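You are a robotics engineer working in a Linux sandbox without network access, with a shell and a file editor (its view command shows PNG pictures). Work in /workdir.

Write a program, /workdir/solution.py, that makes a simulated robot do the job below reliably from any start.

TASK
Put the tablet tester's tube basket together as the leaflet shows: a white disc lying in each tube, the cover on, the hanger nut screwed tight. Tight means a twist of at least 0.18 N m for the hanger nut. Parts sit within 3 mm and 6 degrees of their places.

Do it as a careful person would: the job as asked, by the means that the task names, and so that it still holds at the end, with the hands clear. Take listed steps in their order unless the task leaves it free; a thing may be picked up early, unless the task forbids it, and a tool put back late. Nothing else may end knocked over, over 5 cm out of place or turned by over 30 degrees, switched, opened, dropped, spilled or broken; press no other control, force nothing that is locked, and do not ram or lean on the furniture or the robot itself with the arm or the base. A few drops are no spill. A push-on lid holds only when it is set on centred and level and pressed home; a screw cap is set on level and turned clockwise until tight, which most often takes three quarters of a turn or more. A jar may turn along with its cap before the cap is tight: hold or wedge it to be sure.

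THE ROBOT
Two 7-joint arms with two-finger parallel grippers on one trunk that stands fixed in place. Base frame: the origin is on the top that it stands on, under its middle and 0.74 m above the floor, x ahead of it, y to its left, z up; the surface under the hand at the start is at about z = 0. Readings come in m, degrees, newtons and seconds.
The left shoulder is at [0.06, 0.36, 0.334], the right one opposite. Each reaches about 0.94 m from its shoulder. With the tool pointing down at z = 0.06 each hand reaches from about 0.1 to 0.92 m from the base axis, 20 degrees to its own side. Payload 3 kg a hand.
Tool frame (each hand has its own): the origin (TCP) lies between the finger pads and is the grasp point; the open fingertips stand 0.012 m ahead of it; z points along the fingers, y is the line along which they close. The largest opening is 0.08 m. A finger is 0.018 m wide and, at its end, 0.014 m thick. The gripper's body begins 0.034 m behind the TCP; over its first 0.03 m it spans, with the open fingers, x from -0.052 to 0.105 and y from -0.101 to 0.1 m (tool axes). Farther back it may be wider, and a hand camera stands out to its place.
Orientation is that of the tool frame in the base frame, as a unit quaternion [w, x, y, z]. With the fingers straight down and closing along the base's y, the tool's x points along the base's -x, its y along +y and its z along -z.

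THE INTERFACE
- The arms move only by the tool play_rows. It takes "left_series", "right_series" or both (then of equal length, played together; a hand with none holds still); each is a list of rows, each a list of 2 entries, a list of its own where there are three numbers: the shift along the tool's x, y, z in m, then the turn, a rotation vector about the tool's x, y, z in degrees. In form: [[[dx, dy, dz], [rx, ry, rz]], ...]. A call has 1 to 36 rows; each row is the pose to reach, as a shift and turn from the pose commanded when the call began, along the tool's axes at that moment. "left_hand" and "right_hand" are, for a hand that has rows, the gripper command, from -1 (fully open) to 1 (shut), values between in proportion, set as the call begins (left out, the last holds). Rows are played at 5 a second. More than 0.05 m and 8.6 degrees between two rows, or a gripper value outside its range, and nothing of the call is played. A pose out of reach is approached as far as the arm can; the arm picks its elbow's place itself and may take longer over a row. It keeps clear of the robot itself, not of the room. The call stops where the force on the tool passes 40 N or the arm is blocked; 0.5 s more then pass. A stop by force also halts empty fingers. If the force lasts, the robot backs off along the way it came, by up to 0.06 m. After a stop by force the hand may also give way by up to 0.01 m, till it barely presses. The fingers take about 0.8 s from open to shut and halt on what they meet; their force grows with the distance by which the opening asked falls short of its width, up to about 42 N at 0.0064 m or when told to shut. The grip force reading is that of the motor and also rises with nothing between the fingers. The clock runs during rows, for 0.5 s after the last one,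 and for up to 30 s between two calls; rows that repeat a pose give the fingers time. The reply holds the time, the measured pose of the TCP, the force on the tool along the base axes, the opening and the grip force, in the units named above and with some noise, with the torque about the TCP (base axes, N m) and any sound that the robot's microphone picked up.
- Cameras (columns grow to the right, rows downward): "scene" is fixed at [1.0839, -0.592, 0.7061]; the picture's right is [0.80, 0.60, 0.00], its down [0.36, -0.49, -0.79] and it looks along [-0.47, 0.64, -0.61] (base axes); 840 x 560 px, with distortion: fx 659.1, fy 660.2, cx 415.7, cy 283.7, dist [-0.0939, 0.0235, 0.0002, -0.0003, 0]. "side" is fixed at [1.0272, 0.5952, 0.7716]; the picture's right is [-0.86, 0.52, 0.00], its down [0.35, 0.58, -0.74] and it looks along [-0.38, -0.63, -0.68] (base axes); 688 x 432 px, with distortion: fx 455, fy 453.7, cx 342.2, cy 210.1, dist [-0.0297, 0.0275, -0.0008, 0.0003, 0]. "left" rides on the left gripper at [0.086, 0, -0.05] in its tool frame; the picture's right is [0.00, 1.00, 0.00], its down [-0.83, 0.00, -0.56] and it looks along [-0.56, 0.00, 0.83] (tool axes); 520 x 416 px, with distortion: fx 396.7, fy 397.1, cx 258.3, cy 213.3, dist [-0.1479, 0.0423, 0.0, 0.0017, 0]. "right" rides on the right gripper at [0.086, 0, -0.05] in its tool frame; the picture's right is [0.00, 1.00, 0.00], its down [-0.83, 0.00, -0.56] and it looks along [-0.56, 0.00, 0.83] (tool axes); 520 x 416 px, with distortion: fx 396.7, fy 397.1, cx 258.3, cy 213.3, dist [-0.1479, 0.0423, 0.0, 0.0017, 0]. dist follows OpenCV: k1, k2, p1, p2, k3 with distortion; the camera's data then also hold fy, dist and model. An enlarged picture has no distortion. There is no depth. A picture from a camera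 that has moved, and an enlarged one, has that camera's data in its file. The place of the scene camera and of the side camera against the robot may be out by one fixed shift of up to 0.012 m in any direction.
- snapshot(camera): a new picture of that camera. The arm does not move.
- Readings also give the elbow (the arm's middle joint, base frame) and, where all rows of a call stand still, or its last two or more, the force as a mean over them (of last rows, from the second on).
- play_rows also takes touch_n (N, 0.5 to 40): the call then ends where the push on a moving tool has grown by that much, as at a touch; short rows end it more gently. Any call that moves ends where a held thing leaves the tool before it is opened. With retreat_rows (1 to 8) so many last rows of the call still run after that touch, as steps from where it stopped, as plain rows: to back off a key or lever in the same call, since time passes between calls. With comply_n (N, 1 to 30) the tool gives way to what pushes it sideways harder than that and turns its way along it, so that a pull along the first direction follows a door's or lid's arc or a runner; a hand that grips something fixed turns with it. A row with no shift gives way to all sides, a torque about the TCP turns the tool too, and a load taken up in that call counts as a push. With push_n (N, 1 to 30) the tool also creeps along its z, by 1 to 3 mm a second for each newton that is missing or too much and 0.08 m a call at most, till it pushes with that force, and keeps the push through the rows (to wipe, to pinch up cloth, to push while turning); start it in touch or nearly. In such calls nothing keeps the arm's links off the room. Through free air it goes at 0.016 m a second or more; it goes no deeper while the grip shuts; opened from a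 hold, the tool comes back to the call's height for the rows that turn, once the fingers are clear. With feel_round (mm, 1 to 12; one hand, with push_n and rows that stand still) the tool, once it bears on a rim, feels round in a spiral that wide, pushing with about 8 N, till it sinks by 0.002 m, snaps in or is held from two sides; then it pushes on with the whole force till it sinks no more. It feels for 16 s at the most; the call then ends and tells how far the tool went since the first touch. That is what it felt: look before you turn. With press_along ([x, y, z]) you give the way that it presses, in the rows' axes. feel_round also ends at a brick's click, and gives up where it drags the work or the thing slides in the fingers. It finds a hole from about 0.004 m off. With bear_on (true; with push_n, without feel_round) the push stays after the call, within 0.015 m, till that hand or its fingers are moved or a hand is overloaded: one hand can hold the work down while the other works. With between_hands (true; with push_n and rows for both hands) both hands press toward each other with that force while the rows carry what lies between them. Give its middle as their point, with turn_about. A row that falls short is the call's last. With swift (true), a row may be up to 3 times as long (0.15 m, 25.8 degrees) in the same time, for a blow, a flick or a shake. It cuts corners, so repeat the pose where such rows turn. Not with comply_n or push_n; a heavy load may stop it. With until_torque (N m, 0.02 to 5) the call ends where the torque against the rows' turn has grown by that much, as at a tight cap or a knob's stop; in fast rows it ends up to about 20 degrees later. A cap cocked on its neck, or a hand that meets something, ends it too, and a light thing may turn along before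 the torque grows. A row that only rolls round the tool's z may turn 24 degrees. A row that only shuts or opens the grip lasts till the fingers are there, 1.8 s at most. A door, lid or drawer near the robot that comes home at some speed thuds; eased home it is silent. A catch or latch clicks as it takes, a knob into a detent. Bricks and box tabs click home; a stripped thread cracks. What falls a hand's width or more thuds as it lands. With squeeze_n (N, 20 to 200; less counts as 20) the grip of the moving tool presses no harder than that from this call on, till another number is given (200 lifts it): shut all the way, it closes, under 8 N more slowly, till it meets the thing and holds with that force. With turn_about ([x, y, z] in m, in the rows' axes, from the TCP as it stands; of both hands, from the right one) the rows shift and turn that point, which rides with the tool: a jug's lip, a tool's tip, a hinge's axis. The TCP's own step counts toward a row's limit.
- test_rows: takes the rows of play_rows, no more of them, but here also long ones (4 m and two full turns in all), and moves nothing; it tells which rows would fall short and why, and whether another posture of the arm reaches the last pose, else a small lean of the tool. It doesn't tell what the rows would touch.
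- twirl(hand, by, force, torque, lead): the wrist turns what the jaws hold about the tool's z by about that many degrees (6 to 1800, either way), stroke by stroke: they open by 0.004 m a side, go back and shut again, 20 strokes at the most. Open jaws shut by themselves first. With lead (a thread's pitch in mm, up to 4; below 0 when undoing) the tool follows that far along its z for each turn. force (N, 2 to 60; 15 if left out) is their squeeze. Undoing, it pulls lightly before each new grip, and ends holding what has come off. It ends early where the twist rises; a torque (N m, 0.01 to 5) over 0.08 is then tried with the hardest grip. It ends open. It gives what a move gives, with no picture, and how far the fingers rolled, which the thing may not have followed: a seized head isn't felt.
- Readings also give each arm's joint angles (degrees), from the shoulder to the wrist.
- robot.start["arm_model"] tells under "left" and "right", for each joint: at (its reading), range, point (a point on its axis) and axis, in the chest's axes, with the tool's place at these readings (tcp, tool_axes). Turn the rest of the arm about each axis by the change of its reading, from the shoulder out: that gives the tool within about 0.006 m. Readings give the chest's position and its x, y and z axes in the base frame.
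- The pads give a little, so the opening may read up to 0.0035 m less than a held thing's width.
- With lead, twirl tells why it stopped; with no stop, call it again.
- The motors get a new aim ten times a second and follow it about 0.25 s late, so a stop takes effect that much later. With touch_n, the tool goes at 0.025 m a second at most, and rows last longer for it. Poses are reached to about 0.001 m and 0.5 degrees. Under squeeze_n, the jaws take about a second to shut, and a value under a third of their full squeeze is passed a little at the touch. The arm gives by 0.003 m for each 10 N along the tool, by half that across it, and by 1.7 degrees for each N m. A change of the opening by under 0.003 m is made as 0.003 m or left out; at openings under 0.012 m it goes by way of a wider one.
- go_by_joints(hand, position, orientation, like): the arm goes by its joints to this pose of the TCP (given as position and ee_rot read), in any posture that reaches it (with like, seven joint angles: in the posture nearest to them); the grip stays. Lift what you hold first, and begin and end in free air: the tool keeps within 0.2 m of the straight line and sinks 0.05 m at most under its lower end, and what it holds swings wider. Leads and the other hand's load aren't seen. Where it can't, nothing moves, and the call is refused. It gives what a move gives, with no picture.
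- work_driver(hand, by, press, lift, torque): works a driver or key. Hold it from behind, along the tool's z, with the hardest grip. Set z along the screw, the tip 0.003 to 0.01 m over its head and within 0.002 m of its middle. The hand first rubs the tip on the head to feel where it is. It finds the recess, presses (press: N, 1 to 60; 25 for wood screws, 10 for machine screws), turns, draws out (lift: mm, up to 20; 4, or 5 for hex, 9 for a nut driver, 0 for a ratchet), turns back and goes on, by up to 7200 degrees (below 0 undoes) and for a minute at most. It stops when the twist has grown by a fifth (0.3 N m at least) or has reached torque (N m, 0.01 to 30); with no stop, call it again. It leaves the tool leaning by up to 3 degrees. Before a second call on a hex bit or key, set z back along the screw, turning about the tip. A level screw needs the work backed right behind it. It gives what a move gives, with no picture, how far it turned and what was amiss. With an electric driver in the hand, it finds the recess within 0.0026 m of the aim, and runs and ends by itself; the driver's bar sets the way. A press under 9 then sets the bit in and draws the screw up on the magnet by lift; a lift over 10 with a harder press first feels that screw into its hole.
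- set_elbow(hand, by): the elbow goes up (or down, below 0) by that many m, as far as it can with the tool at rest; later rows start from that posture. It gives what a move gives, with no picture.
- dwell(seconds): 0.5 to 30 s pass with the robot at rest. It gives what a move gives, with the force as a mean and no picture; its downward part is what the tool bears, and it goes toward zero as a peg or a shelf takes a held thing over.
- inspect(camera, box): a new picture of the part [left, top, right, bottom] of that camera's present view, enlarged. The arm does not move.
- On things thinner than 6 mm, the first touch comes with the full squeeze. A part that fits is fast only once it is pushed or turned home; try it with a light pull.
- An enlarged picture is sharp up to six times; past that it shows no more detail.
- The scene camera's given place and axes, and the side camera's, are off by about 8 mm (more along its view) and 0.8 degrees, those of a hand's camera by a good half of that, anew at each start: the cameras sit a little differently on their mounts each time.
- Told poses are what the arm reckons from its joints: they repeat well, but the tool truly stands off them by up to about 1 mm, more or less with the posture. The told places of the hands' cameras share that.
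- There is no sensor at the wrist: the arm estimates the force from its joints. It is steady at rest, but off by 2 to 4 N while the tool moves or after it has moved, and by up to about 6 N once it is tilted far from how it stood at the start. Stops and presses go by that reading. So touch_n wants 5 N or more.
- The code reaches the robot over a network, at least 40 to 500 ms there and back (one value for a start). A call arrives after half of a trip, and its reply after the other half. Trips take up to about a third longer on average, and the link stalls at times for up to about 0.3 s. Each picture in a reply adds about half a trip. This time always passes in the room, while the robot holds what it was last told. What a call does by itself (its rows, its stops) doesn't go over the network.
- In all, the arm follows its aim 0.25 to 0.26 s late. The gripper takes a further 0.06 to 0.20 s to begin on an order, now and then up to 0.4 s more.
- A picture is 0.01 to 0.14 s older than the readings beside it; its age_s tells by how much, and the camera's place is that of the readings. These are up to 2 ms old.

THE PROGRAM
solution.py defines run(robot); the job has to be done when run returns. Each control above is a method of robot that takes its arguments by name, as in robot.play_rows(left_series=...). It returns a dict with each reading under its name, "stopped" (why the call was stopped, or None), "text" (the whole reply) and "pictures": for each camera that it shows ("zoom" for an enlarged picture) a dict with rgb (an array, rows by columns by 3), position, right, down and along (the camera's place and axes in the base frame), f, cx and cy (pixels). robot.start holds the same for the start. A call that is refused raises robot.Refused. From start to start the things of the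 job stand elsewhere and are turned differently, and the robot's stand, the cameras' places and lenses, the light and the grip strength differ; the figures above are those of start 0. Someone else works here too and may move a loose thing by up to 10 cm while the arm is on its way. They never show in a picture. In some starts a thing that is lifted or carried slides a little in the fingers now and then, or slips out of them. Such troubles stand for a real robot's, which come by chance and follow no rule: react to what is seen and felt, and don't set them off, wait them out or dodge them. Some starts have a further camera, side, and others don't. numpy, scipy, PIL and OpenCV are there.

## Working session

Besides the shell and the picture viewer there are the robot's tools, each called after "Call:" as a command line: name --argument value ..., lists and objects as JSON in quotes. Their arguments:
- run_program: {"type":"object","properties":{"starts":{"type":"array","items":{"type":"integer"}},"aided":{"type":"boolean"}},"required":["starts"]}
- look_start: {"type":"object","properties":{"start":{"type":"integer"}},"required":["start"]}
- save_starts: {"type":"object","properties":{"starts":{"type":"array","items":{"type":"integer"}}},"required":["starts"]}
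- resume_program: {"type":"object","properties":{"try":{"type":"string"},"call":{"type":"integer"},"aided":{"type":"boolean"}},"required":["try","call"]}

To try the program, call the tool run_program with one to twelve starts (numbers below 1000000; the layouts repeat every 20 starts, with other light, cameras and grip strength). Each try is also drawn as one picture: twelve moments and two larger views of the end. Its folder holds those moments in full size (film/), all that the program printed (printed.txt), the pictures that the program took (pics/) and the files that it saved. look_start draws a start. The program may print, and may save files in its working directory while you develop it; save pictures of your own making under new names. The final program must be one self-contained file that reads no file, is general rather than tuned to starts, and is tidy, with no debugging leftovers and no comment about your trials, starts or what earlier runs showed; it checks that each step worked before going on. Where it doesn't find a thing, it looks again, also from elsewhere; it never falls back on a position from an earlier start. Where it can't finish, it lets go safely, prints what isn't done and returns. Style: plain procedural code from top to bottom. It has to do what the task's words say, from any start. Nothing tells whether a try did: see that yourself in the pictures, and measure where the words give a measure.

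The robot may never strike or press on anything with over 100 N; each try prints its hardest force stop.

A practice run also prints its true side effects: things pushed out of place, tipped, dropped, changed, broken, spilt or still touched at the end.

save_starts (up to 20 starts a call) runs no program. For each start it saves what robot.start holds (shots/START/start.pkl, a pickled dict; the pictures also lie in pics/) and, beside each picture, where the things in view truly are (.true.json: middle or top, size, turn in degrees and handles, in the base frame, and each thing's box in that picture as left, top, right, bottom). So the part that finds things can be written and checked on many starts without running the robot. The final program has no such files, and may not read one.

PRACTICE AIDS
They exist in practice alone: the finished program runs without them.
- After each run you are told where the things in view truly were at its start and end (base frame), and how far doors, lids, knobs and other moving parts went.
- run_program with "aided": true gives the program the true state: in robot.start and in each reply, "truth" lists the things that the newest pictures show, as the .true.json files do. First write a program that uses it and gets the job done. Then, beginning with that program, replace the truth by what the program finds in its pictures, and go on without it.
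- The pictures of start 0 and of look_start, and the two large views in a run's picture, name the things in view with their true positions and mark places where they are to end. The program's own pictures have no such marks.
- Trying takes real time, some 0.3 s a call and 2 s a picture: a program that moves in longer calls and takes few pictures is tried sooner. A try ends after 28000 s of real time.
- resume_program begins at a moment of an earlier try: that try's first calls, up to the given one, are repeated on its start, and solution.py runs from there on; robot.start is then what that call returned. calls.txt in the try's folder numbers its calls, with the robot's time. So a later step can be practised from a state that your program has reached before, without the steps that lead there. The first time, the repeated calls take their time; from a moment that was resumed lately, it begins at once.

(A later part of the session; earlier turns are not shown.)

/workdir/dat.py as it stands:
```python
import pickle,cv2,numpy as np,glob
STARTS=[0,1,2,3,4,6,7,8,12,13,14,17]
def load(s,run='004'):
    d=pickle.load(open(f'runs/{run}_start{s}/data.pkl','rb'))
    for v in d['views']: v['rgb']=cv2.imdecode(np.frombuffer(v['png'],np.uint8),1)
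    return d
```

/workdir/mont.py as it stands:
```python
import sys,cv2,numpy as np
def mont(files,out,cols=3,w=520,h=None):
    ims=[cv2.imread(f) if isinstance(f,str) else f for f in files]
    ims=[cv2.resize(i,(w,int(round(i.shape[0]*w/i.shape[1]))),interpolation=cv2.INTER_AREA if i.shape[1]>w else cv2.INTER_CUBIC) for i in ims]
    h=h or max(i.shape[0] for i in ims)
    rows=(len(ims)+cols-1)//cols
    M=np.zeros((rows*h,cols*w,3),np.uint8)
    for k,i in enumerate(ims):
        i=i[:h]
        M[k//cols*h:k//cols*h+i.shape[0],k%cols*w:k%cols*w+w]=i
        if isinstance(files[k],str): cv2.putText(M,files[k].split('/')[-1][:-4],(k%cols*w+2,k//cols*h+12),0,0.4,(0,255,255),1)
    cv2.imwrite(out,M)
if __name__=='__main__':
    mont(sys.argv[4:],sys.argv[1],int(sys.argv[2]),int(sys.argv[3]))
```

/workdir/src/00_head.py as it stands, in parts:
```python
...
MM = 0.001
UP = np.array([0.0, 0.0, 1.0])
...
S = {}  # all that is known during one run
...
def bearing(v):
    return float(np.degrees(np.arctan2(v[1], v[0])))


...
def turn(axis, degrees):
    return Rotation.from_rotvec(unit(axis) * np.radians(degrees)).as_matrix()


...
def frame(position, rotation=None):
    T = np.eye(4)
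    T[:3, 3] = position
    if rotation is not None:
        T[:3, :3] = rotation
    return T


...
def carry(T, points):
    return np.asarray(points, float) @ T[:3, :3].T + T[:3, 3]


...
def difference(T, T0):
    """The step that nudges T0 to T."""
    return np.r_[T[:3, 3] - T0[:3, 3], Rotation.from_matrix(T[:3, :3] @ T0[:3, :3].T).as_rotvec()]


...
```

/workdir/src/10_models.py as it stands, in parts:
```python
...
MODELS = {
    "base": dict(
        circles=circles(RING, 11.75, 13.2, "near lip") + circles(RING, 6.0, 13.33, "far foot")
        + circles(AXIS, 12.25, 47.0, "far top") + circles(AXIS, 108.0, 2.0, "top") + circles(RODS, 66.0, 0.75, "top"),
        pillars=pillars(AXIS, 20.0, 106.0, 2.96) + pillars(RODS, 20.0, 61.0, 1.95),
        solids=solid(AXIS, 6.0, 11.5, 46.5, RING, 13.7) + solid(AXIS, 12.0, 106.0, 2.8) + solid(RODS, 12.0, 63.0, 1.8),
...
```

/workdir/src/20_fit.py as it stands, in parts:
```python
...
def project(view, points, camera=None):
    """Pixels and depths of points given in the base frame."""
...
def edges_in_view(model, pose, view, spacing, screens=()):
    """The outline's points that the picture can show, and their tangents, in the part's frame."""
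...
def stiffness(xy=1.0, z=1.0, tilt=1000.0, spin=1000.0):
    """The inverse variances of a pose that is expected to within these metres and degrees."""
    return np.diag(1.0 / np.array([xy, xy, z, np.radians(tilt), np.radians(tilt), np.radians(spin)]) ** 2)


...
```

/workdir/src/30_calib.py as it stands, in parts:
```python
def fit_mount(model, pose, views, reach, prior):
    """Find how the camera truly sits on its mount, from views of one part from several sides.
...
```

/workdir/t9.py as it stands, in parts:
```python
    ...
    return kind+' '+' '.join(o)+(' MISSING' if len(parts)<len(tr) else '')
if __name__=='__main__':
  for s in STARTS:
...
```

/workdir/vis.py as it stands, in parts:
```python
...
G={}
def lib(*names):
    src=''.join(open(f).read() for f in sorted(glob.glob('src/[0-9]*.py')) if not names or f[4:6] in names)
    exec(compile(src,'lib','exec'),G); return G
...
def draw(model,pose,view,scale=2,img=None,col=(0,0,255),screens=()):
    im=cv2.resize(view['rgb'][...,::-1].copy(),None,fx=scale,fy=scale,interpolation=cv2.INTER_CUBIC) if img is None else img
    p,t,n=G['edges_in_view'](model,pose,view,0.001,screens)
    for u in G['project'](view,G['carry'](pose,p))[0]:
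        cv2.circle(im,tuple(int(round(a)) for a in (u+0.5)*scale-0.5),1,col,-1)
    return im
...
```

Call:
run_program --starts '[25]' --aided true

```text
start 25: the program ran to its end; ended at 65 s after 37 calls; force stops 0; side effects: none; picture: runs/006_start25/film.png
truly, at the start (base frame, m): basket base middle [0.579, -0.011, 0.063], turned 7.0 degrees; basket spacer middle [0.656, 0.009, 0.027], turned -165.0 degrees; basket guide plate middle [0.684, 0.175, 0.019], turned 138.0 degrees; basket tube middle [0.703, -0.26, 0.048], turned 16.0 degrees; basket disc middle [0.598, 0.356, 0.014], turned -89.0 degrees; basket tube middle [0.664, -0.116, 0.048], turned 90.0 degrees; basket disc middle [0.646, 0.08, 0.014], turned -53.0 degrees; basket tube middle [0.461, -0.031, 0.048], turned -18.0 degrees; basket disc middle [0.72, 0.3, 0.014], turned 145.0 degrees; basket tube middle [0.462, -0.32, 0.048], turned 98.0 degrees; basket disc middle [0.63, 0.27, 0.014], turned -86.0 degrees; basket tube middle [0.564, -0.106, 0.048], turned -62.0 degrees; basket disc middle [0.503, 0.082, 0.014], turned 101.0 degrees; basket tube middle [0.704, 0.043, 0.048], turned -136.0 degrees; basket disc middle [0.488, 0.38, 0.014], turned -146.0 degrees; basket cover middle [0.464, 0.267, 0.016], turned 67.0 degrees
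truly, at the end (base frame, m): basket base middle [0.579, -0.011, 0.063], turned 7.0 degrees; basket spacer middle [0.656, 0.009, 0.027], turned -165.0 degrees; basket guide plate middle [0.684, 0.175, 0.019], turned 138.0 degrees; basket tube middle [0.703, -0.26, 0.048], turned 16.0 degrees; basket disc middle [0.598, 0.356, 0.014], turned -89.0 degrees; basket tube middle [0.664, -0.116, 0.048], turned 90.0 degrees; basket disc middle [0.646, 0.08, 0.014], turned -53.0 degrees; basket tube middle [0.461, -0.031, 0.048], turned -18.0 degrees; basket disc middle [0.72, 0.3, 0.014], turned 145.0 degrees; basket tube middle [0.462, -0.32, 0.048], turned 98.0 degrees; basket disc middle [0.63, 0.27, 0.014], turned -86.0 degrees; basket tube middle [0.564, -0.106, 0.048], turned -62.0 degrees; basket disc middle [0.503, 0.082, 0.014], turned 101.0 degrees; basket tube middle [0.704, 0.043, 0.048], turned -136.0 degrees; basket disc middle [0.488, 0.38, 0.014], turned -146.0 degrees; basket cover middle [0.464, 0.267, 0.016], turned 67.0 degrees
^^^^^^^^^^^^^^
  File "solution.py", line 1054, in run
    calibrate(hand)
    ~~~~~~~~~^^^^^^
  File "solution.py", line 1019, in calibrate
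    raise Trouble("the base is not where it was seen")
<run_path>.Trouble: the base is not where it was seen
```

```bash
cd /workdir && cut -c1-220 runs/006_start25/log.txt | awk 'NR%2==1' | head -40; grep -a calib runs/006_start25/log.txt
```

```text
   0.0 c1 v-1    reply play_rows right joints allow a turn about the tool's z of: [160.0, -220.0]
   3.5 c2 v-1    reply play_rows left joints allow a turn about the tool's z of: [240.0, -90.0]
   5.6 c4 v0    reply play_rows left joints allow a turn about the tool's z of: [220.0, -100.0]
   8.1 c6 v1    reply play_rows left joints allow a turn about the tool's z of: [200.0, -120.0]
  10.4 c8 v2    reply play_rows left joints allow a turn about the tool's z of: [220.0, -130.0]
  13.1 c10 v3    reply play_rows left joints allow a turn about the tool's z of: [230.0, -110.0]
  15.4 c12 v4    reply play_rows left joints allow a turn about the tool's z of: [250.0, -100.0]
  17.9 c14 v5    reply play_rows left joints allow a turn about the tool's z of: [220.0, -160.0]
  23.0 c15 v5    reply play_rows right joints allow a turn about the tool's z of: [90.0, -240.0]
  27.4 c17 v6    reply play_rows right joints allow a turn about the tool's z of: [100.0, -220.0]
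  29.7 c19 v7    reply play_rows right joints allow a turn about the tool's z of: [120.0, -200.0]
  32.1 c21 v8    reply play_rows right joints allow a turn about the tool's z of: [130.0, -220.0]
  34.8 c23 v9    reply play_rows right joints allow a turn about the tool's z of: [110.0, -230.0]
  37.5 c25 v10    reply play_rows right joints allow a turn about the tool's z of: [100.0, -250.0]
  40.0 c27 v11    reply play_rows right joints allow a turn about the tool's z of: [80.0, -280.0]
  43.8 c29 v12    reply play_rows right joints allow a turn about the tool's z of: [170.0, -190.0]
  47.9 c31 v13    reply play_rows right joints allow a turn about the tool's z of: [250.0, -110.0]
  52.0 c33 v14    reply play_rows right joints allow a turn about the tool's z of: [310.0, -50.0]
  55.3 c35 v15    reply play_rows right joints allow a turn about the tool's z of: [130.0, -220.0]
  62.1 c36 v15    reply play_rows right joints allow a turn about the tool's z of: [90.0, -280.0]
  65.0 c37 v16 calibrate right [0.36 0.33] [570.03 -17.25 12.92] 7.87 [-0.33 -1.73 -2.98 -0.22 -0.11 -0.45]
  File "solution.py", line 1098, in run
         ~~~~^^^^^^^^^^^^^^^^^^
    calibrate(hand)
  File "solution.py", line 1019, in calibrate
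<run_path>.Trouble: the base is not where it was seen
  65.0 c37 v16 cpu 2.34
  65.0 c37 v16 calibrate right [0.36 0.33] [570.03 -17.25 12.92] 7.87 [-0.33 -1.73 -2.98 -0.22 -0.11 -0.45]
    calibrate(hand)
  File "solution.py", line 1019, in calibrate
```

```bash
cd /workdir && grep -a arr runs/006_start25/log.txt | cut -c12-220 | tail -9; cat > dv.py <<'EOF'
"""dev helpers: D=rundata('006_start25') -> views with rgb, state loaded into S"""
from vis import *
import sys
globals().update(lib())
G['log']=lambda *a: None
def rundata(name):
    d=pickle.load(open(f'runs/{name}/data.pkl','rb'))
    for i,v in enumerate(d['views']): v['rgb']=cv2.imdecode(np.frombuffer(v['png'],np.uint8),1); v['number']=i
    S.clear(); S.update(d['state']); return d['views'],d['truth']
def model_of(f): return MODELS[f['model']] if isinstance(f['model'],str) else f['model']
def shown(v,scale=1,last=True):
    im=cv2.resize(v['rgb'][...,::-1].copy(),None,fx=scale,fy=scale,interpolation=cv2.INTER_CUBIC); best={}
    for f in v['fits']:
        k=f['model'] if isinstance(f['model'],str) else 'basket'
        if k not in best or last or f['support']>best[k]['support']: best[k]=f
    for (k,f),c in zip(best.items(),((0,0,255),(0,255,0),(255,0,255),(0,255,255))):
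        p,t,n=edges_in_view(model_of(f),f['pose'],v,0.002,f['screens'])
        for u in project(v,carry(f['pose'],p))[0]: cv2.circle(im,tuple(int(round(a)) for a in (u+0.5)*scale-0.5),1,c,-1)
    cv2.putText(im,'v%d '%v['number']+' '.join('%s %.2f'%(k,f['support']) for k,f in best.items()),(3,14),0,0.5,(0,255,255),1)
    return im
if __name__=='__main__':
    V,T=rundata(sys.argv[1]); ids=[int(a) for a in sys.argv[2:] if a.lstrip('-').isdigit()]
    raw='raw' in sys.argv
    mont([V[i]['rgb'][...,::-1].copy() if raw else shown(V[i],last='best' not in sys.argv) for i in ids],'v/a.png',min(len(ids),3 if len(ids)!=4 else 2) if 'small' not in sys.argv else 4,520 if 'small' not in sys.argv else 340)
EOF
cat > t11.py <<'EOF'
from dv import *
V,T=rundata('006_start25')
print(S['basket'][:3,3],bearing(S['basket'][:3,0]))
b=[t for t in T if t['name']=='basket base'][0]; p0=frame(b['centre'][:2]+[0.009],turn(UP,b['yaw']))
p,sup,sh=fit_mount(MODELS['base'],p0,V[12:17],8*MM,stiffness(0.01,0.005,0.15,3)); print(sup,p[:3,3],difference(S['mount error']['right'],np.eye(4))*[1e3,1e3,1e3,57,57,57])
mont([draw(MODELS['base'],S['basket'],v,1) for v in V[12:17]],'v/a.png',5,300)
EOF
python3 t11.py
```

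```text
v8   arr right [-175.68 0.32 -134.13] miss [0.68 0.26 -0.61 -0.11 0.04 0.02] q [-3 30 1 72 -1 98 -2] ik [-3 30 0 72 -1 98 -2]
v9   arr right [9.99 159.77 2.71] miss [0.48 0.36 0.19 0.00 0.28 0.00] q [6 31 6 71 1 98 12] ik [10 30 0 72 4 98 10]
v10   arr right [17.52 159.62 3.87] miss [-0.47 -0.54 0.13 -0.02 0.06 -0.11] q [17 36 9 62 2 98 26] ik [23 36 0 62 7 98 23]
v11   arr right [99.87 53.48 161.46] miss [0.94 0.38 0.27 -0.11 -0.23 0.11] q [25 12 12 120 -4 48 39] ik [37 12 0 120 0 48 37]
v12   arr right [-40.98 -48.48 0.00] miss [-0.13 0.15 0.07 0.01 0.16 -0.14] q [13 14 18 118 -6 49 -46] ik [30 13 0 118 0 48 -50]
v13   arr right [-41.57 -47.66 -0.11] miss [-0.59 -0.82 0.57 0.00 0.00 0.19] q [6 26 28 103 -14 55 -121] ik [30 23 0 103 0 54 -130]
v14   arr right [-25.41 -42.27 0.43] miss [-0.61 -0.77 0.47 -0.10 -0.40 0.13] q [2 32 38 98 -22 58 -172] ik [34 26 0 99 0 55 -186]
v15   arr right [-50.28 -6.55 -82.23] miss [0.26 -1.55 -0.19 0.05 -0.05 -0.46] q [26 29 13 80 -9 95 -6] ik [36 28 0 80 -4 95 -10]
v15   arr right [20.32 4.62 -15.53] miss [-0.20 -0.41 -0.16 0.14 0.02 0.08] q [23 27 9 80 11 99 31] ik [29 27 0 80 14 99 29]
[ 0.56967968 -0.01694962  0.01017262] 7.512236671861558
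0.8935266733169556 [ 0.57877947 -0.01030924  0.00867506] [ 4.88293719  3.14059027  2.10967795 -0.71906021  0.16216883 -0.08741578]
```

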